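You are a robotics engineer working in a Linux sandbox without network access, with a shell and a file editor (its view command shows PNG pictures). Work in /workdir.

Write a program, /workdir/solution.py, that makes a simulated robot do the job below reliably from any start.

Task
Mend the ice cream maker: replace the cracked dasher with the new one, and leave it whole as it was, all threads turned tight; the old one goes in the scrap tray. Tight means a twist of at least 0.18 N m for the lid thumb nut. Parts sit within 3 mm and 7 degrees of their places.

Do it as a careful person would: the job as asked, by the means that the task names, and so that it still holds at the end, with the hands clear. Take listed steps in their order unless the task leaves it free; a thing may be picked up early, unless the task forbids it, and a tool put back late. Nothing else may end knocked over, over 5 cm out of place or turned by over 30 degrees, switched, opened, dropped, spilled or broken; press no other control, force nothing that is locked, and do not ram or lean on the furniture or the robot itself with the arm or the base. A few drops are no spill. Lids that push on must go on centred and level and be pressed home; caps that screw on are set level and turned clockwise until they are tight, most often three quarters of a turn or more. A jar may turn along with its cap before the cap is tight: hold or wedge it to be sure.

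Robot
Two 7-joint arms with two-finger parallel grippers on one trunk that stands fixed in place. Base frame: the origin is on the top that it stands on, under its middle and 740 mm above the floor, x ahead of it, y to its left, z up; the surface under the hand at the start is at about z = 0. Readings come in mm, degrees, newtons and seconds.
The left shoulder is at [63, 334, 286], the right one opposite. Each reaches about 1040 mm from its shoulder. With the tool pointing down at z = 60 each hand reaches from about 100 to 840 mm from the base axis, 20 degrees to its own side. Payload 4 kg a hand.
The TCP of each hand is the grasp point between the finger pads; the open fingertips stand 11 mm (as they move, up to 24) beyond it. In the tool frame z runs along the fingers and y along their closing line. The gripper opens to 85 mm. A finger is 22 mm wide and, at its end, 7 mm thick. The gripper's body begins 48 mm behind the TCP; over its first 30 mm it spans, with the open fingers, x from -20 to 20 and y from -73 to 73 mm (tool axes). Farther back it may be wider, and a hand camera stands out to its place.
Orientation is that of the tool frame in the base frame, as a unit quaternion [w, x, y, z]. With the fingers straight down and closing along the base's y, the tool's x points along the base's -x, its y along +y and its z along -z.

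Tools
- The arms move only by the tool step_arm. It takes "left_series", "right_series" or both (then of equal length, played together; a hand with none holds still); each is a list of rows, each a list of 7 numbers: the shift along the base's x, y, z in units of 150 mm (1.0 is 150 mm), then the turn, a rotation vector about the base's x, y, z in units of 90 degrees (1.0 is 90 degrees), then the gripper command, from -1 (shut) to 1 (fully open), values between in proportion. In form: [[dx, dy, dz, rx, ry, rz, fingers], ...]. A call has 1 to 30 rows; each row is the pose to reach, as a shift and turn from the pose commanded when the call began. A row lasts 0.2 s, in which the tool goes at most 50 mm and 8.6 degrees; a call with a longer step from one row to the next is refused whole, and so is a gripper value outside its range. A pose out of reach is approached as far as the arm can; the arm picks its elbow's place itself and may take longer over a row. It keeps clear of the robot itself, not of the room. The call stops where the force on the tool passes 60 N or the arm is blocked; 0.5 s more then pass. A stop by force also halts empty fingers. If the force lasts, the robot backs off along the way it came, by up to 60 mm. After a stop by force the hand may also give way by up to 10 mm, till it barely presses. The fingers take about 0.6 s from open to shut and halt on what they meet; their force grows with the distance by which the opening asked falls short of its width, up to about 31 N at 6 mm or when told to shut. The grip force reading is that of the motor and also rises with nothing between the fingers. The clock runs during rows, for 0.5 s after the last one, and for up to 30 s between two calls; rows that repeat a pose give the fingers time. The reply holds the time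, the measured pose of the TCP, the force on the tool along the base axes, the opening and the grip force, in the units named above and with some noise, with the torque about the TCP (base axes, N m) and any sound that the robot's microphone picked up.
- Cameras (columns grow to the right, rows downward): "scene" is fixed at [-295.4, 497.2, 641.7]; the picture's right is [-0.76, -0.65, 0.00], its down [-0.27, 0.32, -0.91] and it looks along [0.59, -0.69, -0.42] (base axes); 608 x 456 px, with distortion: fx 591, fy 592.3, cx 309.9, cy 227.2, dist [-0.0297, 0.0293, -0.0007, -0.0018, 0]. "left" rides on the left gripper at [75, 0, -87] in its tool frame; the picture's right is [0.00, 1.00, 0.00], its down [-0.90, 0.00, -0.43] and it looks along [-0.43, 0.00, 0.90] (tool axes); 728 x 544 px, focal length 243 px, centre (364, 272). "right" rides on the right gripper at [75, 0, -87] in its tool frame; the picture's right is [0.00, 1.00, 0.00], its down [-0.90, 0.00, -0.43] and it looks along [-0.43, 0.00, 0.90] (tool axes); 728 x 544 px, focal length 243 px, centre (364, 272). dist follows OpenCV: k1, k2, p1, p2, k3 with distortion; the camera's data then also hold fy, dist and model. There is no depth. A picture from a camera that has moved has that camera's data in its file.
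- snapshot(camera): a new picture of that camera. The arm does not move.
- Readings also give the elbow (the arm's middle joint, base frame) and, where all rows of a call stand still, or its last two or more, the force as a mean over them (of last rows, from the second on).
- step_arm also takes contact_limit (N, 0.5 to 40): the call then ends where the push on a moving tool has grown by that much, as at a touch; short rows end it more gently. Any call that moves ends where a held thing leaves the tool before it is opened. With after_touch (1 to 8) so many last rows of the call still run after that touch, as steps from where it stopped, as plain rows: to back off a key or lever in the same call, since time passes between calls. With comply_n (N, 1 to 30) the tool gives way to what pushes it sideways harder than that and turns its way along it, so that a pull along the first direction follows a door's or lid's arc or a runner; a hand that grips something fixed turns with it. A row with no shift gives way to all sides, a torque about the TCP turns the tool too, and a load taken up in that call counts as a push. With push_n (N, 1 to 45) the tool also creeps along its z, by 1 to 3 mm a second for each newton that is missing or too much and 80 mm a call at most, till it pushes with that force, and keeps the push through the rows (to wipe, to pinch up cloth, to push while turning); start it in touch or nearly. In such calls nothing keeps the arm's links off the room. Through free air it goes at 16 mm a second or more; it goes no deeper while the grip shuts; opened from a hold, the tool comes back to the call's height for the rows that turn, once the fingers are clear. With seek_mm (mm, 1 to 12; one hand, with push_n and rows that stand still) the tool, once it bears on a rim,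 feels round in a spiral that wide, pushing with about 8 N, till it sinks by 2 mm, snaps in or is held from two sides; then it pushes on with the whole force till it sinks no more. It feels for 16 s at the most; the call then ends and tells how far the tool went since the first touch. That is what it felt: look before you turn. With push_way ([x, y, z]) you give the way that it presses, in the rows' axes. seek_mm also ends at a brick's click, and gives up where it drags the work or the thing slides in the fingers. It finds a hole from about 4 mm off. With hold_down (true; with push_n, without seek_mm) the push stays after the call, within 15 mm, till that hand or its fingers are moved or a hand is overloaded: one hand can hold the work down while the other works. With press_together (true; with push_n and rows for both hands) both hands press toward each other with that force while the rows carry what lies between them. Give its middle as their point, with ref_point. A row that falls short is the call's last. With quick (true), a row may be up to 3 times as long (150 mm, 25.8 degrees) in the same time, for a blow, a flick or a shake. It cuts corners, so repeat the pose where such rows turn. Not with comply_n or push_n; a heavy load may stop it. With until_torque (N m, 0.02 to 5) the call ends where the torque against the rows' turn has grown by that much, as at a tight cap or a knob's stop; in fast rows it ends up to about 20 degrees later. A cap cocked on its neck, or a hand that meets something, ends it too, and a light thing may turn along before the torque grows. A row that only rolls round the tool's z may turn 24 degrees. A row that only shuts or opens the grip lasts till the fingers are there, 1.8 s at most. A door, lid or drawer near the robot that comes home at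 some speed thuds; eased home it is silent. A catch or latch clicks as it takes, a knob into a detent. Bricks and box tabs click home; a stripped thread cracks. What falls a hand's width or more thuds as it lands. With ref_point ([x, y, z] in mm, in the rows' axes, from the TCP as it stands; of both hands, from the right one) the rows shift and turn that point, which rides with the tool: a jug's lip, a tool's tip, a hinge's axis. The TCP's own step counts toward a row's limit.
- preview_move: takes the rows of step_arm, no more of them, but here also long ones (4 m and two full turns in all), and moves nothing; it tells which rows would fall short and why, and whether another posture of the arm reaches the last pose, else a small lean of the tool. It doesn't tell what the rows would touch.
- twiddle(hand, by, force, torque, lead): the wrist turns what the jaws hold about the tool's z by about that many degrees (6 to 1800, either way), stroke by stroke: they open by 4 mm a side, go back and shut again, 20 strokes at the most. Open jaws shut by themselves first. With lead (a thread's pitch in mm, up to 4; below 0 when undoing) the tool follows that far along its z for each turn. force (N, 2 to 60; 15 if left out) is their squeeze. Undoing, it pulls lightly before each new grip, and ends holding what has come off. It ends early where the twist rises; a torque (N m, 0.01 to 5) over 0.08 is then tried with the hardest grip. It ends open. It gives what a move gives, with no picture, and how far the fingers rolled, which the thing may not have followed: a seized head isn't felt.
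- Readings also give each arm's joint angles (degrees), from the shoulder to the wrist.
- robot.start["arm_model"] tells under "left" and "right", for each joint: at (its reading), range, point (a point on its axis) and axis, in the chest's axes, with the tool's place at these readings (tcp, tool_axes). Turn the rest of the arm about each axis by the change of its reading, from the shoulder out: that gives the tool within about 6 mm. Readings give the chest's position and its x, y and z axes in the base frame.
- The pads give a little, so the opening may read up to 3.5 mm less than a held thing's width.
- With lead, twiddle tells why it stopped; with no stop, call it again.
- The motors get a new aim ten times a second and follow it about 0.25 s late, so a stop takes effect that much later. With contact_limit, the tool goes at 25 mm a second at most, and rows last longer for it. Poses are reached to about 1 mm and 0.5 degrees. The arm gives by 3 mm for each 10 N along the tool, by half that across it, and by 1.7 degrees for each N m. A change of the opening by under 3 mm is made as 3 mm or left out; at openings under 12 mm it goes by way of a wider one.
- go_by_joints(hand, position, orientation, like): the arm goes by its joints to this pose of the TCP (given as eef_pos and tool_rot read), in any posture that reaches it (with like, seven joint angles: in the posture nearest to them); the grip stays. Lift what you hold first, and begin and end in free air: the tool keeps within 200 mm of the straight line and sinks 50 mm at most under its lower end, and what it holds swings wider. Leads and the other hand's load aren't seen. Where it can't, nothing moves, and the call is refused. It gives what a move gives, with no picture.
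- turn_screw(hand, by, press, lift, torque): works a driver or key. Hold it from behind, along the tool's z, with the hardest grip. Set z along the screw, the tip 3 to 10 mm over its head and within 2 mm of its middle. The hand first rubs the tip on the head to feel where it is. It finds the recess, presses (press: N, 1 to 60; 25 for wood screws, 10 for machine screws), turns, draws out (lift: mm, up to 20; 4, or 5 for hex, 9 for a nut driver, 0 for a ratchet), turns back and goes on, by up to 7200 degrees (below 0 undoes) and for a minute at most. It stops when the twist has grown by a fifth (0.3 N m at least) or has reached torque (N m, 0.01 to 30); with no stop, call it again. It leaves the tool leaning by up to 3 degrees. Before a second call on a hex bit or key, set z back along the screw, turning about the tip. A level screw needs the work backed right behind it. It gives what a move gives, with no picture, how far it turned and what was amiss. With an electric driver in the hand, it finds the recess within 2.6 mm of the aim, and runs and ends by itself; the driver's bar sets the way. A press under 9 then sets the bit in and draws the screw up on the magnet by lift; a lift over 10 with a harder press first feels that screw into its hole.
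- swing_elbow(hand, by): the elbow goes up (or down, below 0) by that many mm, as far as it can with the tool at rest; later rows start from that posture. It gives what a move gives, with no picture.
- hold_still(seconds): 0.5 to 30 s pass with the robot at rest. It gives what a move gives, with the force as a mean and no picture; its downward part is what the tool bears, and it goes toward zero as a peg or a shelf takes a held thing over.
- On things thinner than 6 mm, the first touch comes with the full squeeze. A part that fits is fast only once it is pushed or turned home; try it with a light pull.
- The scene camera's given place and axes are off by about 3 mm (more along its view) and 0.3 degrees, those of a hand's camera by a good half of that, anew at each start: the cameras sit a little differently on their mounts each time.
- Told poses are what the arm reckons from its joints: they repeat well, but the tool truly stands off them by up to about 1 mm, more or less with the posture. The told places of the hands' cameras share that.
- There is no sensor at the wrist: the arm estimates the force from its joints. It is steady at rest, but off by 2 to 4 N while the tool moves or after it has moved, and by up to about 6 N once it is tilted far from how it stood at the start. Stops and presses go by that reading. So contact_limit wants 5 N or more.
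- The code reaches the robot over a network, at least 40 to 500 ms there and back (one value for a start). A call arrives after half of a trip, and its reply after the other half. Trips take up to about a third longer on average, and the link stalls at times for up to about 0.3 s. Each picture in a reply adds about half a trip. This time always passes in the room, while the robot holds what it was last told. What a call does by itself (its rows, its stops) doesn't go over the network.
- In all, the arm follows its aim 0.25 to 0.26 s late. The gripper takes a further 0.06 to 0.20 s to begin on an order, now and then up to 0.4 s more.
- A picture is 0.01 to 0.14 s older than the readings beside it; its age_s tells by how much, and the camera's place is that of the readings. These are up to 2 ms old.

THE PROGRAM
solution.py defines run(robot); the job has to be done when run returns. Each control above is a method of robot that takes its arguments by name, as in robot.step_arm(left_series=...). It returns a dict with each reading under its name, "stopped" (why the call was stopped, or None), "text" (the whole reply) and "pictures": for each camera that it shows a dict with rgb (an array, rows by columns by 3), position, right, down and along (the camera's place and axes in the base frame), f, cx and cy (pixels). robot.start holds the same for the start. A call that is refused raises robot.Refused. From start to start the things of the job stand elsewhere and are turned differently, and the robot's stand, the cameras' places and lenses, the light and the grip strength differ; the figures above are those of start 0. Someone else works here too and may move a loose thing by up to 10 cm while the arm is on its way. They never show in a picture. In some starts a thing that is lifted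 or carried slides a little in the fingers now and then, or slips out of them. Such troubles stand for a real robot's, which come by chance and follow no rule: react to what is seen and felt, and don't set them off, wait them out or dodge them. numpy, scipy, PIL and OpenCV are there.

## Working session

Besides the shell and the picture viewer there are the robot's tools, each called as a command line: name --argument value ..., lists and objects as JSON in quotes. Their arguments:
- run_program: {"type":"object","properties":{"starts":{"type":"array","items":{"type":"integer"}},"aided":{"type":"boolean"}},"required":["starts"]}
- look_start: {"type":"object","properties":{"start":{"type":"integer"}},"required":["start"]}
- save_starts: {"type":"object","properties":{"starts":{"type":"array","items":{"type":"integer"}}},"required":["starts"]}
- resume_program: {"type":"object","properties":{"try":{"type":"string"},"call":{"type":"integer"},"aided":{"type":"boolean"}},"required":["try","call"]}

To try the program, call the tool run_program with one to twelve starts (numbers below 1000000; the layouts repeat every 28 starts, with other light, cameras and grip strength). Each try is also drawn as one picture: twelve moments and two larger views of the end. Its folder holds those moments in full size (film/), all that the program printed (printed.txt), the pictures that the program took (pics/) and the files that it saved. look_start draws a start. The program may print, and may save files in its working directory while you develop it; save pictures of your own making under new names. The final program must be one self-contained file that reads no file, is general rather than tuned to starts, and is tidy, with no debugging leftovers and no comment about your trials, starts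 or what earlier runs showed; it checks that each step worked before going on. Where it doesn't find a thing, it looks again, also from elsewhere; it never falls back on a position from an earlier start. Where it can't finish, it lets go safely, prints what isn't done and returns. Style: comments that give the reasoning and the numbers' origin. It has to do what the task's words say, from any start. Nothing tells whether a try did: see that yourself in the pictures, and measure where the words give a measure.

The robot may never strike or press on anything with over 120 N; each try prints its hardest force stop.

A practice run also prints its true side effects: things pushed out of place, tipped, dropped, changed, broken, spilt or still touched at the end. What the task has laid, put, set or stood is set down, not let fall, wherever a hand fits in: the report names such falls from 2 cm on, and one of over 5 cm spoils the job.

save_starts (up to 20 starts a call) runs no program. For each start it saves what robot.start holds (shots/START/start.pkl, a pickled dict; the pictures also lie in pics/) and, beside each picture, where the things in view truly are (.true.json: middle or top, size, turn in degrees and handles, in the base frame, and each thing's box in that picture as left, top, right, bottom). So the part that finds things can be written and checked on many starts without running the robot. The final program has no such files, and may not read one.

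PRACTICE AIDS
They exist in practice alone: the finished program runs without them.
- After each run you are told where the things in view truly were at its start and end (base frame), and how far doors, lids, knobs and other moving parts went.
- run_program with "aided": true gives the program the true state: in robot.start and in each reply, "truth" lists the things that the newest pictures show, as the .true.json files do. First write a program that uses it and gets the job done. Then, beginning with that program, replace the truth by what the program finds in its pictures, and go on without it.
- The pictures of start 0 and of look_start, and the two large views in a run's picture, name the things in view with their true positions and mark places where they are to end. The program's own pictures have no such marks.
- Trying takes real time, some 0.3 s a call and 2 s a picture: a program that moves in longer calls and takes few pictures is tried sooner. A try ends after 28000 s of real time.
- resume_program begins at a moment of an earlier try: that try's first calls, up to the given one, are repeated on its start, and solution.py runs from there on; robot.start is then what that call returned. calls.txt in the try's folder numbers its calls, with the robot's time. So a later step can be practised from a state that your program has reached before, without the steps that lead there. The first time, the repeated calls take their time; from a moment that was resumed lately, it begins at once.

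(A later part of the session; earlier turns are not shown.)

```bash
cd /workdir; cat dev/src/20_arm.py dev/src/30_vision.py
```

```text
# ----------------------------------------------------------------------------------------- arms

UPPER_ARM, FOREARM, HAND = 421.0, 314.0, 309.5  # from arm_model: shoulder, elbow, wrist, TCP
OPEN = 85.0
SPARE = 24.0  # the fingers pass a part opened so much wider than it is
TOUCH = 6.0  # N; the force estimate is off by up to 4 N in motion


class Arm:
    """One arm: its readings, its kinematics and its moves."""

    def __init__(self, robot, side):
        self.robot, self.side, self.sign = robot, side, 1 if side == 'left' else -1
        model, chest = robot.start['arm_model'][side], np.array(robot.start['chest position'])
        self.model_joints, self.model_axes = np.array(model['at']), np.array(model['axis'])
        self.model_points = np.array(model['point']) + chest
        self.model_tool = shift(*np.array(model['tcp']) + chest)
        self.model_tool[:3, :3] = np.transpose(model['tool_axes'])
        stretched = self.forward(np.zeros((1, 7)))[1][0]
        self.shoulder = np.append(stretched[0, :2], stretched[1, 2])
        self.opening, self.load, self.glare = OPEN, None, 0.0
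        self.read(robot.start)
        self.aim = self.pose.copy()  # the pose last commanded, from which the robot counts the rows

    @property
    def burden(self):
        """The part in the hand and its pose there."""
        return self.load, self.load and self.load.local

    def read(self, reply):
        w, x, y, z = reply[f'{self.side}_tool_rot']
        self.pose = shift(*reply[f'{self.side}_eef_pos'])
        self.pose[:3, :3] = Rotation.from_quat([x, y, z, w]).as_matrix()
        self.joints = np.array(reply[f'{self.side}_joint angles'])
        self.force = np.array(reply[f'{self.side}_wrist_force'])
        self.gap = reply[f'{self.side}_finger_gap']

    def forward(self, postures):
        """Tool poses and joint points for a stack of postures."""
        carried, points = np.tile(np.eye(4), (len(postures), 1, 1)), []
        for axis, point, change in zip(self.model_axes, self.model_points, (postures - self.model_joints).T):
            points.append(apply(carried, point[None])[:, 0])
            step = np.tile(np.eye(4), (len(postures), 1, 1))
            step[:, :3, :3] = Rotation.from_rotvec(np.outer(change, axis), degrees=True).as_matrix()
            step[:, :3, 3] = point - step[:, :3, :3] @ point
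            carried = carried @ step
        return carried @ self.model_tool, np.stack(points, 1)

    def inverse(self, poses, like=None):
        """Postures with the elbow straight up (third joint 0) for a stack of tool poses."""
        x, y, z = (poses[:, :3, 3] - HAND * poses[:, :3, 2] - self.shoulder).T
        out, heading = np.hypot(x, y), np.arctan2(y, x)
        cosine = (out * out + z * z - UPPER_ARM ** 2 - FOREARM ** 2) / (2 * UPPER_ARM * FOREARM)
        elbow = np.arccos(np.clip(cosine, -1, 1))
        pitch = np.arctan2(out, z) - np.arctan2(FOREARM * np.sin(elbow), UPPER_ARM + FOREARM * np.cos(elbow))
        forearm = Rotation.from_euler('ZY', np.stack([heading, pitch + elbow], 1))
        wrist = forearm.inv().as_matrix() @ poses[:, :3, :3] @ np.diag([-1, -1, 1])
        # Of the wrist's two ways to get there, take the one nearer to `like`, or else the easier one.
        ways = []
        for way in (1, -1):
            twist = np.arctan2(way * wrist[:, 1, 2], way * wrist[:, 0, 2])
            bend = way * np.arccos(np.clip(wrist[:, 2, 2], -1, 1))
            roll = np.arctan2(way * wrist[:, 2, 1], -way * wrist[:, 2, 0])
            ways.append(np.degrees(np.stack([-self.sign * heading, pitch, 0 * pitch, elbow,
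                                             self.sign * twist, bend, self.sign * roll], 1)))
        first, second = (self.strain(way) if like is None else np.abs(way - like)[:, 4] for way in ways)
        return np.where((first <= second)[:, None], *ways)

    @staticmethod
    def strain(postures):
        """A cost that grows toward the joints' limits and is infinite just short of them."""
        heading, _, _, elbow, twist, bend, roll = np.abs(postures).T
        roll = roll + np.minimum(twist, 40) / 2  # with a twisted forearm the roll drifts in straight moves
        cost = (np.maximum(elbow - 130, 0) / 8 + np.maximum(50 - elbow, 0) / 15 + np.maximum(25 - bend, 0) / 15
                + np.maximum(bend - 100, 0) / 15 + (roll / 150) ** 2 + twist / 150 + np.maximum(twist - 70, 0) / 20)
        within = (heading < 150) & (elbow > 14) & (elbow < 143) & (twist < 150) & (bend < 114) & (roll < 166)
        return np.where(within, cost, np.inf)

    def call(self, control, **arguments):
        """Use a control of the robot, take its readings and see that the load is still there."""
        reply = control(**arguments)
        self.read(reply)
        self.aim = self.pose.copy()
        if self.load is not None and self.gap < self.load.width - 6:
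            part, self.load = self.load, None
            part.on, part.local = part.origin
            part.lost, part.fell_from = True, self.pose[:3, 3]
            raise Trouble(f'the {part.name} slipped out of the fingers')
        if 'out of reach' in reply['text']:
            raise Trouble(f'the {self.side} arm fell short of its aim')
        return reply

    def step(self, way=(0, 0, 0), rotation=(0, 0, 0), mm=40.0, degrees=8.0, hold=0, **options):
        """Shift and turn in even rows of at most `mm` and `degrees`; True if an option stopped it."""
        count = int(max(norm(way) / mm, norm(rotation) / degrees)) + 1
        whole = np.append(np.divide(way, 150), np.divide(rotation, 90))
        rows = [[*map(float, whole * min((i + 1) / count, 1)), 2 * self.opening / OPEN - 1]
                for i in range(count + hold)]
        aim = turn(*rotation) @ self.aim
        aim[:3, 3] = self.aim[:3, 3] + way
        stopped = self.call(self.robot.step_arm, **{f'{self.side}_series': rows}, **options)['stopped']
        if stopped and not options:
            raise Trouble(f'the {self.side} arm was stopped: {stopped}')
        if stopped:
            aim[2, 3] = self.pose[2, 3]
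        if not apart(aim, self.pose, 5, 2):
            self.aim = aim
        return bool(stopped)

    def move(self, pose, **options):
        return self.step(*difference(self.aim, pose), **options)

    def feel(self, z, mm=5.0, beyond=0.0):
        """Go straight up or down to a height and a little `beyond` it, unless something is met.

        Gives how far short of the height the hand ends. An early stop counts only once it repeats,
        as the force estimate drifts. The stop comes 0.25 s late: rows of 2 mm add 8 N, of 5 mm 20 N.
        """
        way = np.sign(z - self.aim[2, 3])
        while True:
            before = self.pose[2, 3]
            rest = abs(z + way * beyond - self.aim[2, 3])
            stopped = self.step((0, 0, way * min(rest, 28 * mm)), mm=mm, contact_limit=TOUCH)
            short = way * (z - self.pose[2, 3])
            if short < 3 or way * (self.pose[2, 3] - before) < 1:
                return short
            if stopped:
                mm = min(mm, 2.0)

    def roll(self, angle, rise=0.0, **options):
        """Turn the upright hand, anticlockwise seen from above. Faster rows would swing the elbow."""
        return self.step((0, 0, rise), (0, 0, angle), degrees=13, **options)

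    def swing(self, first, last, pose):
        """Go by the joints from one posture to another, whose tool pose is given.

        The robot takes only ways that keep near the straight one, so a wide arc goes in halves.
        """
        middle = (first + last) / 2
        halfway = self.forward(middle[None])[0][0]
        way, rotation = difference(self.pose, pose)
        chord = turn(*rotation / 2) @ self.pose
        chord[:3, 3] = self.pose[:3, 3] + way / 2
        if not apart(halfway, chord, 80, 7):
            x, y, z, w = map(float, Rotation.from_matrix(pose[:3, :3]).as_quat())
            try:
                reply = self.call(self.robot.go_by_joints, hand=self.side, position=pose[:3, 3].tolist(),
                                  orientation=[w, x, y, z], like=last.tolist())
            except self.robot.Refused:
                if not apart(halfway, chord, 12, 3):
                    self.move(pose)
                    return
            else:
                if reply['stopped'] or apart(self.pose, pose, 8, 4):
                    raise Trouble(f'the {self.side} arm did not arrive: {reply["stopped"]}')
                self.aim = pose.copy()
                return
        if np.abs(last - first).max() < 8:
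            raise Trouble(f'the {self.side} arm cannot follow its way')
        self.swing(first, middle, halfway)
        self.swing(middle, last, pose)

    def jaws(self, opening):
        self.opening = opening
        self.step(hold=1)

    def grip(self, part):
        self.jaws(0)
        if abs(self.gap - part.width) > 4:  # the pads give by up to 3.5 mm
            found = self.gap
            self.jaws(part.width + SPARE)
            part.lost = True
            raise Trouble(f'the fingers closed to {found:.0f} mm instead of on the {part.name}')



# --------------------------------------------------------------------------------------- vision

# A hand camera's nominal pose in the tool frame. The true one is off by a millimetre or two.
CAMERA = np.array([[0, -0.9027, -0.4303, 75], [1, 0, 0, 0], [0, -0.4303, 0.9027, -87], [0, 0, 0, 1]])
ENOUGH = 0.45, 0.6  # the share of a large thing's and of a part's outline that must lie on edges
RANDOM = np.random.default_rng(0)
FLAT = np.array([1, 1, 0, 0, 0, 1])  # of three shifts and three turns, those that the table leaves free


def ramp(values, low, high):
    return np.clip((values - low) / (high - low), 0, 1)


def fingertip(gap):
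    """How far the fingertips stand beyond the TCP: they swing on arcs."""
    return 24 - 13 * (max(gap - 10, 0) / 75) ** 2


class View:
    """A picture from a hand: where it was taken, and how much each pixel looks like each colour."""

    def __init__(self, picture, arm, offset):
        self.rgb, self.focal = picture['rgb'].astype(np.float32), picture['f']
        self.centre = np.array([picture['cx'], picture['cy']]) - 0.5
        self.camera = arm.pose @ shift(*offset) @ CAMERA
        self.free = np.zeros(self.rgb.shape[:2], np.uint8)  # 0 on the border and on the gripper
        self.free[3:430, 3:-3] = 1
        tip, half = fingertip(arm.gap), arm.gap / 2
        finger = [*product((-11.5, 11.5), (half - 0.7, half + 10), (tip + 1.5, tip - 39)), (8, half + 17, tip - 5)]
        links = [*product((-15, 15), (half, half + 27), [tip - 36]), *product((-21, 21), (4, 90), [-75])]
        for points, side in product((finger, links), (1, -1)):
            pixels = self.project(apply(arm.pose, np.array(points) * [1, side, 1]))
            cv2.fillConvexPoly(self.free, cv2.convexHull(pixels.round().astype(np.int32)), 0)
        # Hues are differences of log levels; brightness counts from that of the table's wood.
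        r, g, b = np.moveaxis(np.log(cv2.GaussianBlur(self.rgb, (0, 0), 0.8) + 10), 2, 0)
        redness, yellowness = r - g, g - b
        warm = (redness + yellowness > 0.3) & (redness > 0.03) & (yellowness > 0.15) & (self.free > 0)
        wood = warm if warm.any() else self.free > 0
        light = np.minimum(g, b) - np.median(g[wood])
        warmth = (r - b) / max(np.median((r - b)[wood]), 0.4)
        self.features = redness, yellowness, light, warmth
        self.wood = warm & (redness > 0.1) & (warmth > 0.7 * np.percentile(warmth[wood], 90))
        self.glare = (self.rgb[self.free > 0, 0] > 252).mean()
        cool, dark = ramp(warmth, 0.5, 0.28), ramp(r - np.median(r[wood]), -0.65, -0.9)
        self.colours = np.array([cool * ramp(light, -0.2, 0.1) * ramp(redness, -0.16, -0.08),
                                 cool * ramp(light, -0.7, -0.4),
                                 cool * ramp(light, 0.35, 0.15) * ramp(redness, -0.22, -0.14),
                                 np.maximum(cool * ramp(light, 0.05, -0.2), dark) * ramp(redness, -0.2, -0.12),
                                 ramp(redness - yellowness, 0.2, 0.4),
                                 ramp(yellowness - 2 * np.abs(redness), 0.13, 0.25),
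                                 ramp(yellowness - 2 * redness, -0.07, 0.03) * (1 - cool)])

    def project(self, points):
        local = (points - self.camera[:3, 3]) @ self.camera[:3, :3]
        return local[..., :2] / np.maximum(local[..., 2:], 1) * self.focal + self.centre

    def rays(self, pixels):
        return np.insert((pixels - self.centre) / self.focal, 2, 1, axis=-1) @ self.camera[:3, :3].T

    def index(self, points):
        """Rows and columns at which points are seen; those out of the picture fall on its border."""
        pixels = np.clip(self.project(points) + 0.5, 0, np.array(self.free.shape[::-1]) - 1).astype(int)
        return pixels[..., 1], pixels[..., 0]

    def cast(self, points, scene):
        """What lies first on the lines of sight through points: how far behind them, and its colour."""
        eye, reaches, colours = self.camera[:3, 3], [], []
        for thing, pose in scene:
            for piece in thing.pieces:
                local = inv(pose @ piece.pose)
                reaches.append(piece.hit(apply(local, eye[None])[0], (points - eye) @ local[:3, :3].T))
                colours.append(piece.colour)
        behind = (np.min(reaches, 0) - 1) * norm(points - eye, axis=1)
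        return behind, np.where(np.isinf(behind), PLAIN, np.array(colours)[np.argmin(reaches, 0)])

    def steps(self, points, outward, colours, reach):
        """Search across an outline for the picture's edges, out to about `reach` pixels.

        Gives the direction across, the offset of the likeliest edge and how clear that edge is.
        """
        pixels = self.project(points)
        along = self.project(points + np.cross(points - self.camera[:3, 3], outward) / 1000) - pixels
        across = along[:, ::-1] * [1, -1] / norm(along, axis=1)[:, None]
        offsets = np.arange(-reach - 4, reach + 4.1, 0.5)
        lines = (pixels[:, None] + offsets[:, None] * across[:, None]).astype(np.float32)
        levels = cv2.remap(self.rgb, lines, None, cv2.INTER_LINEAR, borderMode=cv2.BORDER_REPLICATE)
        slope = norm(gaussian_filter1d(levels, 1.5, axis=1, order=1), axis=2)
        own = np.zeros_like(slope)
        for colour in np.unique(colours):
            own[colours == colour] = cv2.remap(self.colours[colour], lines[colours == colour], None, cv2.INTER_LINEAR)
        before, here, after = slope[:, 3:-5], slope[:, 4:-4], slope[:, 5:-3]
        clear = (here > before) * (here >= after) * here / (here + 3) * own[:, :-8] * (1 - 0.7 * own[:, 8:])
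        best = np.arange(len(points)), (clear * np.exp(-(offsets[4:-4] / reach) ** 2)).argmax(1)
        peak = (before - after)[best] / np.minimum((before - 2 * here + after)[best], -1e-6) / 4
        return across, offsets[4:-4][best[1]] + np.clip(peak, -0.5, 0.5), clear[best]


class Shape:
    """The edges of a thing and of the parts that it carries, in its own frame."""

    def __init__(self, members, scene):
        self.members, self.scene, rows = members, scene, []
        for thing, place in members:
            for piece in thing.pieces:
                pose, edges = place @ piece.pose, piece.edges()
                rows.append(np.c_[apply(pose, edges[:, :3]), edges[:, 3:6] @ pose[:3, :3].T,
                                  edges[:, 6:9] @ pose[:3, :3].T, edges[:, 9:], np.full(len(edges), piece.colour)])
        rows = np.vstack(rows)
        beside = rows[:, :3] + rows[:, 3:6] + rows[:, 6:9]
        buried = np.any([thing.distance(beside, place) < 0 for thing, place in members], axis=0) & (rows[:, 9] == 0)
        self.rows = RANDOM.permutation(rows[~buried & (rows[:, 11] != PLAIN)])

    def outline(self, view, poses, count=None):
        """Edge points and outward directions at each pose, and which of them are on the silhouette."""
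        points, first, second, radius = np.split(self.rows[:count, :10], [3, 6, 9], axis=1)
        eyes = np.einsum('...ji,...j->...i', poses[..., :3, :3], view.camera[:3, 3] - poses[..., :3, 3])
        a, b = (((points * normal).sum(1) - eyes @ normal.T)[..., None] for normal in (first, second))
        outward = (first * b - second * a) * np.where(radius > 0, 1, np.sign(b - a)) / (np.hypot(a, b) + 1e-9)
        shown = (radius > 0) | (a * b < 0)
        return apply(poses, points + radius * outward), outward @ np.swapaxes(poses[..., :3, :3], -1, -2), shown[..., 0]

    def match(self, views, poses, blur, count):
        """For each pose, how much more of the own colour lies `blur` mm inside the outline than outside."""
        depth, colours = np.minimum(self.rows[:count, 10:11], blur), self.rows[:count, 11].astype(int)
        scores = np.zeros(len(poses))
        for view, first in product(views, range(0, len(poses), 1000)):
            points, outward, shown = self.outline(view, poses[first:first + 1000], count)
            inner, outer = view.index(points - depth * outward), view.index(points + blur * outward)
            step = view.colours[(colours, *inner)] * (1 - view.colours[(colours, *outer)])
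            scores[first:first + 1000] += (step * shown * view.free[inner] * view.free[outer]).sum(1) / (shown.sum(1) + 3)
        return scores

    def overlap(self, poses):
        """How deep the thing would stick in others at each pose."""
        points = apply(poses, np.vstack([self.rows[:40, :3], [piece.pose[:3, 3] for piece in self.members[0][0].pieces]]))
        return -np.min([thing.distance(points, pose).min(1) for thing, pose in self.scene], axis=0)

    def visible(self, view, pose):
        """The points of the outline that are neither hidden nor in front of their own colour."""
        points, outward, shown = self.outline(view, pose)
        shown &= view.free[view.index(points)] > 0
        points, outward, colours = points[shown], outward[shown], self.rows[shown, 11].astype(int)
        pixel = norm(points - view.camera[:3, 3], axis=1, keepdims=True) / view.focal
        behind, backdrop = view.cast(points + 2 * pixel * outward, self.scene + [(t, pose @ place) for t, place in self.members])
        shown = (behind > -5) & (np.maximum(backdrop, PALE) != np.maximum(colours, PALE))
        return points[shown], outward[shown], colours[shown]

    def fit(self, views, pose, frame, play):
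        """Lay the outline on the pictures' edges by moving it in a frame, about as far as `play` allows.

        Gives the pose, and the share of the outline in view that lies on an edge.
        """
        moved, relative = np.zeros(6), inv(frame) @ pose
        for reach in (5, 4, 3, 2, 2, 2):
            nearby = (moved + np.eye(6) / 100) * play
            nudges = frame @ motion(nearby[:, :3], nearby[:, 3:]) @ relative @ inv(pose)
            matrix, pull, met, seen = np.eye(6), -moved, 0, 0
            for view in views:
                points, outward, colours = self.visible(view, pose)
                if len(points):
                    across, offsets, clear = view.steps(points, outward, colours, reach)
                    rates = 100 * ((view.project(apply(nudges, points)) - view.project(points)) * across).sum(2)
                    weighted = rates * clear / (1 + (2.5 * offsets / reach) ** 2)
                    matrix, pull = matrix + weighted @ rates.T, pull + weighted @ offsets
                    met, seen = met + ((clear > 0.25) / (1 + (offsets / 2) ** 2)).sum(), seen + len(points)
            moved = moved + np.linalg.solve(matrix, pull)
            pose = frame @ motion(*np.split(moved * play, 2)) @ relative
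        self.counts = met, seen
        return pose, met / (seen + 5)


def mount_offset(view):
    """How far the camera sits off its nominal place, by four straight edges of each open finger."""
    edges = np.array([[(8, 42.5, 11), (-8, 42.5, 11)], [(-10.5, 42.5, 8), (-10.5, 42.5, -23)],
                      [(9.6, 8.6, -48), (9.6, 13.5, -48)], [(20, 27.7, -51.2), (20, 21.3, -58.8)]])
    points = np.vstack([np.linspace(*edge * [1, side, 1], 8) for edge in edges for side in (1, -1)])
    slope = np.hypot(*np.gradient(cv2.GaussianBlur(view.rgb[..., 0], (0, 0), 1)))
    offset = np.zeros(3)
    for spacing, count in ((0.6, 10), (0.1, 7)):
        tries = offset + spacing * np.array(list(product(range(-count, count + 1), repeat=3)))
        pixels = view.project(apply(view.camera @ inv(CAMERA), points - tries[:, None])).astype(np.float32)
        offset = tries[cv2.remap(slope / (slope + 20), pixels, None, cv2.INTER_CUBIC).sum(1).argmax()]
    return offset



def table_outline(views):
    """The corners of the wooden top, as far as it has been seen."""
    grid = np.dstack([*np.mgrid[0:1100:10, -900:900:10], np.zeros((110, 180))])
    seen = np.zeros(grid.shape[:2], np.uint8)
    for view in views:
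        flat = cv2.remap(view.wood.astype(np.uint8), view.project(grid).astype(np.float32), None, cv2.INTER_NEAREST)
        seen |= cv2.morphologyEx(flat, cv2.MORPH_OPEN, np.ones((6, 6)))
    feet = TRUNK.points[TRUNK.points[:, 2] < 10]
    points = np.vstack([grid[seen > 0], feet])[:, :2]
    return points[ConvexHull(points).vertices]


class Eyes:
    """Takes the pictures and keeps the things' poses in step with them."""

    def __init__(self, robot, world):
        self.robot, self.world, self.offsets = robot, world, {'left': [], 'right': []}

    def look(self, arm, reply=None):
        picture, offsets = (reply or self.robot.snapshot(camera=arm.side))['pictures'][arm.side], self.offsets[arm.side]
        if arm.gap > OPEN - 0.7 or not offsets:
            offsets.append(mount_offset(View(picture, arm, np.zeros(3))))
        view = View(picture, arm, np.median(offsets, axis=0))
        arm.glare = max(arm.glare, view.glare)
        return view

    def shape(self, thing):
        """The shape of a thing with the parts that show on it, among the things that may hide it."""
        world = self.world
        known = [other for other in world.things if not other.lost and other is not thing]
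        carried = [part for part in known if part.on is thing and (thing is world.holder or part not in world.dashers)]
        scene = [(other, other.pose) for other in known + [TRUNK] if other not in carried and not other.root.lost]
        return Shape([(thing, np.eye(4))] + [(part, part.local) for part in carried], scene)

    def follow(self, thing, view):
        """Correct a thing's pose by one picture; False if it is not about where it was."""
        if isinstance(thing.on, Arm):  # it can slide and tip between the pads
            frame, play = thing.on.pose @ shift(z=PINCH), np.array([1.5, 0.1, 1.5, 0.3, 3, 1.5])
        elif thing.on in (self.world.tub, self.world.holder):  # a dasher tips and turns on its foot
            frame, play = thing.pose, np.array([1, 1, 0.3, 3, 3, 5])
        else:
            frame, play = shift(*thing.pose[:3, 3]), np.array([4, 4, 0.2, 0, 0, 3])
        # Mostly nothing has moved: a wider search counts only where it fits clearly better.
        shape = self.shape(thing)
        pose, share = shape.fit([view], thing.pose, frame, play / 4)
        for spread in (1, 3):
            steps = RANDOM.normal(0, spread, (3000, 6)) * play
            poses = frame @ motion(steps[:, :3], steps[:, 3:]) @ inv(frame) @ thing.pose
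            wider = shape.fit([view], poses[shape.match([view], poses, 3, 200).argmax()], frame, play)
            if wider[1] > share + 0.03:
                pose, share = wider
        self.share = share, shape.counts
        if share < ENOUGH[isinstance(thing, Part)]:
            return False
        thing.rest(thing.on, pose)
        return True

    def guesses(self, thing, shape, views, askew):
        """Random poses that each lay a point of the thing's edges on the rim of a patch of its colour."""
        colour, sights, count = thing.pieces[0].colour, [], 30000
        for view in views:
            patches = (view.colours[colour] > 0.5).astype(np.uint8)
            rays = view.rays(np.argwhere((patches - cv2.erode(patches, None)) & view.free)[:, ::-1])
            sights.append(np.c_[np.tile(view.camera[:3, 3], (len(rays), 1)), rays][rays[:, 2] < -0.1])
        if not sum(map(len, sights)):
            return np.zeros((0, 4, 4))
        eyes, rays = np.split(RANDOM.choice(np.vstack(sights), count), 2, axis=1)
        poses = turn(z=RANDOM.uniform(0, 360, count)) @ RANDOM.choice(thing.stances, count)
        if askew:  # caught on something, at most on top of the tub
            poses = shift(z=150 * RANDOM.random(count) ** 2) @ turn(*RANDOM.normal(0, 15, (2, count))) @ poses
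        points = apply(poses, RANDOM.choice(shape.rows[shape.rows[:, 11] == colour, None, :3], count))[:, 0]
        poses = shift(*(eyes + rays * (points - eyes)[:, 2:] / rays[:, 2:] - points).T) @ poses
        return poses[insets(thing.centre(poses), self.world.table).min(1) > -50][:12000]

    @staticmethod
    def climb(thing, shape, views, poses, play):
        """Better the poses by random steps that grow smaller, going on with ever fewer of them."""
        scale = play * np.repeat([1, 115 / norm(thing.high - thing.low)], 3)  # a turn moves the rim as far as a shift
        poses = poses[np.argsort(-shape.match(views, poses, 7, 60))[:800]]
        poses = poses[shape.overlap(poses) < 8]
        for keep, mm in ((160, 7), (80, 15), (60, 5), (40, 4), (24, 3), (16, 2), (12, 1.5), (10, 1)):
            if not len(poses):
                break
            poses = poses[:keep, None]
            steps = RANDOM.normal(0, mm, (len(poses), 6 + 600 // keep, 6)) * scale
            steps[:, 0] = 0
            pivots = shift(*np.moveaxis(thing.centre(poses), -1, 0))
            poses = pivots @ motion(steps[..., :3], steps[..., 3:]) @ inv(pivots) @ poses
            scores = shape.match(views, poses.reshape(-1, 4, 4), min(1.5 + mm / 1.5, 6), int(80 + 300 / mm)).reshape(len(poses), -1)
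            poses = poses[np.arange(len(poses)), scores.argmax(1)][np.argsort(-scores.max(1))]
        return poses

    def find(self, thing, views):
        """The pose at which the pictures show a thing, or None.

        It may be where it was, lie flat in one of its stances or, if it is a part, lie askew.
        The freer a guess is, the better it has to fit.
        """
        shape, is_part = self.shape(thing), isinstance(thing, Part)
        guesses = [] if thing.local is None else [(thing.pose, 0.3 * FLAT, 0.0)]
        for askew, play, handicap in [(False, FLAT, 0.02), (True, np.ones(6), 0.07)][:1 + is_part]:
            poses = self.climb(thing, shape, views, self.guesses(thing, shape, views, askew), play)
            guesses += [(pose, 5 * play, handicap) for pose in poses[:6]]
        best, most = None, ENOUGH[is_part] - 0.07
        self.found = []
        for guess, play, handicap in guesses:
            pose, share = shape.fit(views, guess, shift(*thing.centre(guess)), play)
            self.found.append((share - handicap, pose, shape.overlap(pose[None])[0], shape.counts))
            if share - handicap > most and shape.overlap(pose[None])[0] < 6:
                best, most = pose, share - handicap
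        return best
```

```bash
cd /workdir; cat dev/src/40_plan.py
```

```text
# ------------------------------------------------------------------------------------- planning

# Balls (x, y, z, radius in the tool frame) round the half-open fingers, the gripper's body,
# the camera on its bracket and the wrist.
HAND_BALLS = np.array([(0, 34, 8, 16), (0, -34, 8, 16), (0, 46, -22, 20), (0, -46, -22, 20),
                       (0, 50, -60, 26), (0, -50, -60, 26), (0, 0, -85, 42), (0, 0, -130, 46),
                       (82, 0, -100, 32), (45, 0, -125, 26), (0, 0, -185, 72), (0, 0, -250, 52)], float)
LINK_RADIUS = 55.0
# The arms' columns, and the camera mast that leans back from between them.
TRUNK = Thing('trunk', [cylinder(PALE, 50, (0, 340), 60, y) for y in (330, -330)]
              + [cylinder(PLAIN, 65, (0, 130)), box(PLAIN, (-22, 22), (-22, 22), (0, 800), shift(15) @ turn(y=-12.5))],
              local=np.eye(4))
WRIST_FLIP = 50.0  # degrees; postures further apart than this are not joined by a straight move
STEEPEST = 75.0  # degrees; the most that a hand may lean
HOVER = 60.0  # a hand this high over its work has it in the middle of its picture
PEEK = shift(x=-100)  # the lid hides the tub from the camera unless the hand stands back so far


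def insets(points, corners):
    """How far points lie within each side of a convex outline whose corners run anticlockwise."""
    sides = np.roll(corners, -1, axis=0) - corners
    inward = sides[:, ::-1] * [-1, 1] / norm(sides, axis=1)[:, None]
    return points[..., :2] @ inward.T - (corners * inward).sum(1)


def lean_cost(tools, limit):
    lean = lean_of(tools)
    return np.where(lean < limit, lean / 25 + (np.maximum(lean - 45, 0) / 12) ** 2, np.inf)


class Planner:
    """Chooses hands, grasps, places and ways that are within reach and clear of everything."""

    def __init__(self, world, arms):
        self.world, self.arms, self.last = world, arms, None
        self.doubt = 0.0  # so much chance is added to the costs, so that a plan that failed is not repeated

    def other(self, arm):
        return self.arms[arm is self.arms[0]]

    @staticmethod
    def balls(arm, postures, part=None, held=None):
        """Centres (per posture) and radii of balls round an arm, its hand and the part it holds."""
        tools, joints = arm.forward(postures)
        links = [np.linspace(joints[:, a], joints[:, b], 7, axis=1)[:, first:] for a, b, first in ((1, 3, 3), (3, 5, 1))]
        centres = [apply(tools, HAND_BALLS[:, :3]), *links]
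        radii = [HAND_BALLS[:, 3], np.full(10, LINK_RADIUS)]
        if part is not None:
            centres.append(apply(tools @ held, part.points))
            radii.append(np.full(len(part.points), 4.0))
        return np.concatenate(centres, 1), np.concatenate(radii)

    def clearance(self, balls, ignore=()):
        """For each posture, the least distance of its balls from the things on the table."""
        centres, radii = balls
        things = [t for t in self.world.placed() if t not in ignore and t.root not in ignore and not isinstance(t.on, Arm)]
        return (np.min([thing.distance(centres) for thing in things + [TRUNK]], axis=0) - radii).min(-1)

    def room(self, balls, ignore=()):
        """Like clearance, with the table itself and a wall along its edge behind the leaflet."""
        centres, radii = balls
        room = np.minimum(self.clearance(balls, ignore), (centres[..., 2] - radii).min(-1))
        if self.world.leaflet.local is None:
            return room
        corners = self.world.table
        wall = np.argmax((corners - np.roll(corners, -1, axis=0)) @ self.world.leaflet.pose[:2, 0])
        return np.minimum(room, (insets(centres, corners)[..., wall] - radii).min(-1))

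    def fingers_fit(self, tools, width, ignore=()):
        """Whether the fingertips have room at each tool pose, from shut on a width to open round it."""
        tip, inner, outer = fingertip(width), width / 2 + 3, (width + SPARE) / 2 + 7
        points = np.array(list(product((-11, 0, 11), (-outer, -inner, inner, outer), (tip, tip - 18))))
        return self.room((apply(tools, points), 0.0), ignore) > 1

    def rests(self, arm):
        """Where an idle arm may wait, and its balls there; further outward it leaves the other more room."""
        poses = np.array([shift(*arm.shoulder[:2]) @ turn(z=arm.sign * outward) @ shift(out, 0, 400) @ turn(z=180) @ DOWN
                          for outward, out in ((0, 190), (0, 300), (35, 220), (60, 290), (85, 340))])
        centres, radii = self.balls(arm, arm.inverse(poses))
        room = self.room((centres, radii), self.world.parts)
        free = room >= min(40, room[:2].min())
        return poses[free], (centres[free], radii)

    @staticmethod
    def between(balls, others):
        """The gap between two arms, for each posture of the one and each of the other."""
        gaps = norm(balls[0][:, None, :, None] - others[0][:, None], axis=-1)
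        return (gaps - balls[1][:, None] - others[1]).min((2, 3))

    def cost(self, arm, tools, lift=0.0, part=None, held=None, base=None):
        """How awkward it is to work on a part at each tool pose, coming and going from `lift` above it.

        If the part is `held` (its pose in the hand), it has to keep clear of all but its base, too.
        """
        high = arm.inverse(shift(z=lift) @ tools)
        low = arm.inverse(tools, high)
        cost = np.where(np.abs(high - low).max(1) < WRIST_FLIP, self.doubt * RANDOM.random(len(tools)), np.inf)
        others = self.rests(self.other(arm))[1]
        for postures, height in ((low, 0), (high, lift)):
            cost += arm.strain(postures) / 2
            fit = np.isfinite(cost)
            if fit.any():
                centres, radii = self.balls(arm, postures[fit])
                gaps = self.between((centres, radii), others)
                room = self.room((centres[:, 2:], radii[2:]), [part])  # the fingertips are checked apart
                if held is not None:
                    points = apply(shift(z=height) @ tools[fit] @ held, part.points)
                    room = np.minimum(room, self.clearance((points, 4.0), [part, base]))
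                cost[fit] += np.where((room > 6) & (gaps.max(1) > 25),
                                      np.maximum(30 - room, 0) / 15 + (gaps < 60).sum(1) / 8, np.inf)
        return cost

    def goal(self, arm, part, held, width, base, places, costs):
        """The best of some places on a base (None: the table) for a part held so, and its cost."""
        fitting = base is self.world.tub
        lift = part.lift if fitting else HOVER
        tools = (places if base is None else base.pose @ places) @ inv(held)
        costs = costs + lean_cost(tools, part.lean if fitting else STEEPEST)
        likely = np.argsort(costs + arm.strain(arm.inverse(tools)))[:40]
        places, tools, costs = places[likely], tools[likely], costs[likely]
        costs = costs + self.cost(arm, tools, lift, part, held, base)
        if fitting and part is self.world.lid:
            costs += self.cost(arm, shift(z=lift) @ tools @ PEEK, 0, part, held) / 4
        costs[~self.fingers_fit(shift(z=3) @ tools, width, [part])] = np.inf
        return places[costs.argmin()], costs.min()

    def grips(self, part, grasp):
        """A grasp's tool poses that come from above, each drawn back until the hand has room, and their costs."""
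        limit = 3 if part.threaded else part.lean if part.on is self.world.tub else STEEPEST
        costs = grasp.cost + lean_cost(part.pose @ grasp.tools, limit)
        grips = grasp.tools[np.isfinite(costs), None] @ shift(z=-np.arange(18))
        free = self.fingers_fit(part.pose @ grips, grasp.width)
        free &= (part.distance(apply(grips, HAND_BALLS[2:, :3]), np.eye(4)) > HAND_BALLS[2:, 3]).all(-1)
        some = np.flatnonzero(free.any(1))
        back = free[some].argmax(1)
        return grips[some, back], costs[np.isfinite(costs)][some] + back / 5

    def carry(self, part, base, places, costs):
        """The hand, its pose in the part's frame and the width to take a part by, so that it can be put
        at one of the places; None if there is no such way."""
        choices = []
        if isinstance(part.on, Arm):
            choices.append((0.0, 0.0, part.on, inv(part.local), part.width))
        for grasp in [] if choices else part.grasps:
            grips, own = self.grips(part, grasp)
            leans = lean_cost(places @ grips[:, None], part.lean if base is self.world.tub else STEEPEST)
            for arm in self.arms if len(grips) else []:
                taking = self.cost(arm, part.pose @ grips, part.lift if part.on is self.world.tub else HOVER, part)
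                taking += own + (arm is not self.last) / 2 + 5 * arm.glare
                if part in self.world.nuts and self.world.tub in (part.on, base):
                    taking += self.sweep(arm, part)[2]
                choices += zip(taking + (costs + leans).min(1), taking, repeat(arm), grips, repeat(grasp.width))
        best, least = None, np.inf
        for bound, taking, arm, grip, width in sorted(choices, key=lambda choice: choice[0])[:150]:
            if bound < least:
                cost = taking + self.goal(arm, part, inv(grip), width, base, places, costs)[1]
                if cost < least:
                    best, least = (arm, grip, width), cost
        return best

    def sweep(self, arm, nut):
        """The widest range of the hand's yaw that is free over a nut's stud, and its cost."""
        tool = shift(*(self.world.tub.pose @ nut.seat @ nut.grasps[0].tools[0])[:3, 3])
        heading = -arm.sign * arm.inverse((tool @ DOWN)[None])[0, 0]
        yaws = heading + np.arange(-160, 161, 10)  # the last joint is at 0 with the camera outward
        costs = self.cost(arm, tool @ turn(z=yaws + 180) @ DOWN, nut.lift, nut)
        edges = np.flatnonzero(np.diff(np.r_[0, np.isfinite(costs), 0])).reshape(-1, 2)
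        first, end = max(edges, key=lambda edge: edge[1] - edge[0], default=(0, 0))
        if end - first < 7:
            return 0.0, 0.0, np.inf
        return yaws[first], yaws[end - 1], costs[first:end].min() + 33 / (end - first)

    def spots(self, part, stance):
        """Free places on the table for a part in a stance, and their costs: the nearer the tub, the better."""
        x, y, yaw = np.array(list(product(range(160, 760, 30), range(-690, 691, 30), range(0, 360, 45)))).T
        places = shift(x, y) @ turn(z=yaw) @ stance
        outline = apply(places, part.points[ConvexHull(apply(stance, part.points)[:, :2]).vertices])
        inside = insets(outline, self.world.table).min((1, 2)) > 50
        places, outline = places[inside], outline[inside]
        outline = np.concatenate([outline, (outline + part.centre(places)[:, None]) / 2], axis=1)
        room = self.clearance((outline, 0.0), [part])
        way = norm(part.centre(places)[:, :2] - self.world.tub.pose[:2, 3], axis=1)
        costs = np.where(room > 20, np.maximum(70 - room, 0) / 25 + way / 180, np.inf)
        best = np.argsort(costs)[:900]
        return places[best], costs[best]

    def outlook(self, point, height, views):
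        """A hand, and a pose for it at about that height, that shows a point from a new side."""
        x, y, z, yaw = np.array([(*step[:2, 3], z, yaw) for step in ring(110, 8) + ring(220, 8)
                                 for z in (0, 70, 140) for yaw in range(0, 360, 45)]).T
        tools = shift(point[0] + x, point[1] + y, height + z) @ turn(z=yaw) @ DOWN
        behind_fingers = x * tools[:, 0, 0] + y * tools[:, 1, 0] > 50
        novelty = np.min([norm((tools @ CAMERA - view.camera)[:, :2, 3], axis=1) for view in views], axis=0, initial=200)
        costs = np.hypot(x, y) / 40 + z / 40 + 4 * behind_fingers - novelty / 40
        costs = np.array([costs + self.cost(arm, tools, 0, *arm.burden) + 5 * arm.glare + 3 * bool(arm.load)
                          + (arm is not self.last) for arm in self.arms])
        side, best = np.unravel_index(costs.argmin(), costs.shape)
        if np.isinf(costs[side, best]):
            raise Trouble('no hand can get a look there')
        return self.arms[side], tools[best]

    def route(self, arm, target):
        """The way to a pose in free air: how far to rise straight, then the postures to pass."""
        other = self.other(arm)
        others = self.balls(other, other.joints[None], *other.burden)
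        rises = (40, 80, 130, 190, 260)
        upright, end = arm.inverse(arm.pose[None], arm.joints)[0], arm.inverse(target[None])[0]
        starts, lower = [(0, arm.joints)], upright
        for rise in rises:
            higher = arm.inverse((shift(z=rise) @ arm.pose)[None], lower)
            if np.isinf(arm.strain(higher)[0]) or np.abs(higher - lower).max() > WRIST_FLIP:
                break
            lower = higher[0]
            starts.append((rise, lower))
        # Detours: high in front of the arm, above the target, or with the shoulder raised.
        middles = arm.inverse(np.array([shift(*arm.shoulder[:2]) @ shift(out, 0, z) @ DOWN
                                        for out, z in ((400, 340), (500, 380), (330, 460))]))
        middles[:, [0, 6]] = (upright + end)[[0, 6]] / 2
        raised = -np.eye(7)[1]
        middles = [(300, posture) for posture in (*middles, arm.joints + 20 * raised)]
        ends = [(rise + 20, arm.inverse((shift(z=rise) @ target)[None], end)[0]) for rise in rises]
        ends += [(100 + 8 * angle, end + angle * raised) for angle in (12, 24, 36)]
        ends = [stop for stop in ends if np.isfinite(arm.strain(stop[1][None])[0])]
        ways = [[stop for stop in (*way, (0, end)) if stop] for way in product(starts, [None] + middles, [None] + ends)]

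        @cache
        def room(first, last):
            balls = self.balls(arm, np.linspace(first, last, 30), *arm.burden)
            return min(self.room(balls).min(), self.between(balls, others).min())

        here, there = (room(tuple(posture), tuple(posture)) for posture in (arm.joints, end))
        given = min(here, there)  # no way is wider than its own ends
        best, most = None, -np.inf
        for way in sorted(ways, key=lambda way: sum(stop[0] for stop in way)):
            found = min(room(tuple(a[1]), tuple(b[1])) for a, b in zip(way, way[1:]))
            if found > most + 3:
                best, most = way, found
            if most > min(25, given - 4):
                break
        if there < 0 or most < min(5, given - 4):
            raise Trouble(f'the {arm.side} arm has no free way')
        return best[0][0], [posture for _, posture in best]

    def travel(self, arm, target):
        if apart(arm.pose, target, 25, 12):
            rise, postures = self.route(arm, target)
            if rise:
                arm.step((0, 0, rise))
            poses = [*arm.forward(np.array(postures))[0][1:-1], target]
            for first, last, pose in zip(postures, postures[1:], poses):
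                arm.swing(first, last, pose)
        elif apart(arm.pose, target, 3, 1.5):
            arm.move(target)

    def go(self, arm, target):
        """Bring a hand to a pose in free air, with the other arm out of its way."""
        other, self.last = self.other(arm), arm
        poses = np.array([shift(z=rise) @ pose for pose in (arm.pose, target) for rise in (-60, 0, 100)])
        rests, others = self.rests(other)
        gaps = self.between(self.balls(arm, arm.inverse(poses), *arm.burden), others).min(0)
        good = rests[gaps >= min(60, gaps.max())]
        if all(apart(other.pose, pose, 20, 20) for pose in good):
            self.travel(other, good[0])
        self.travel(arm, target)
```

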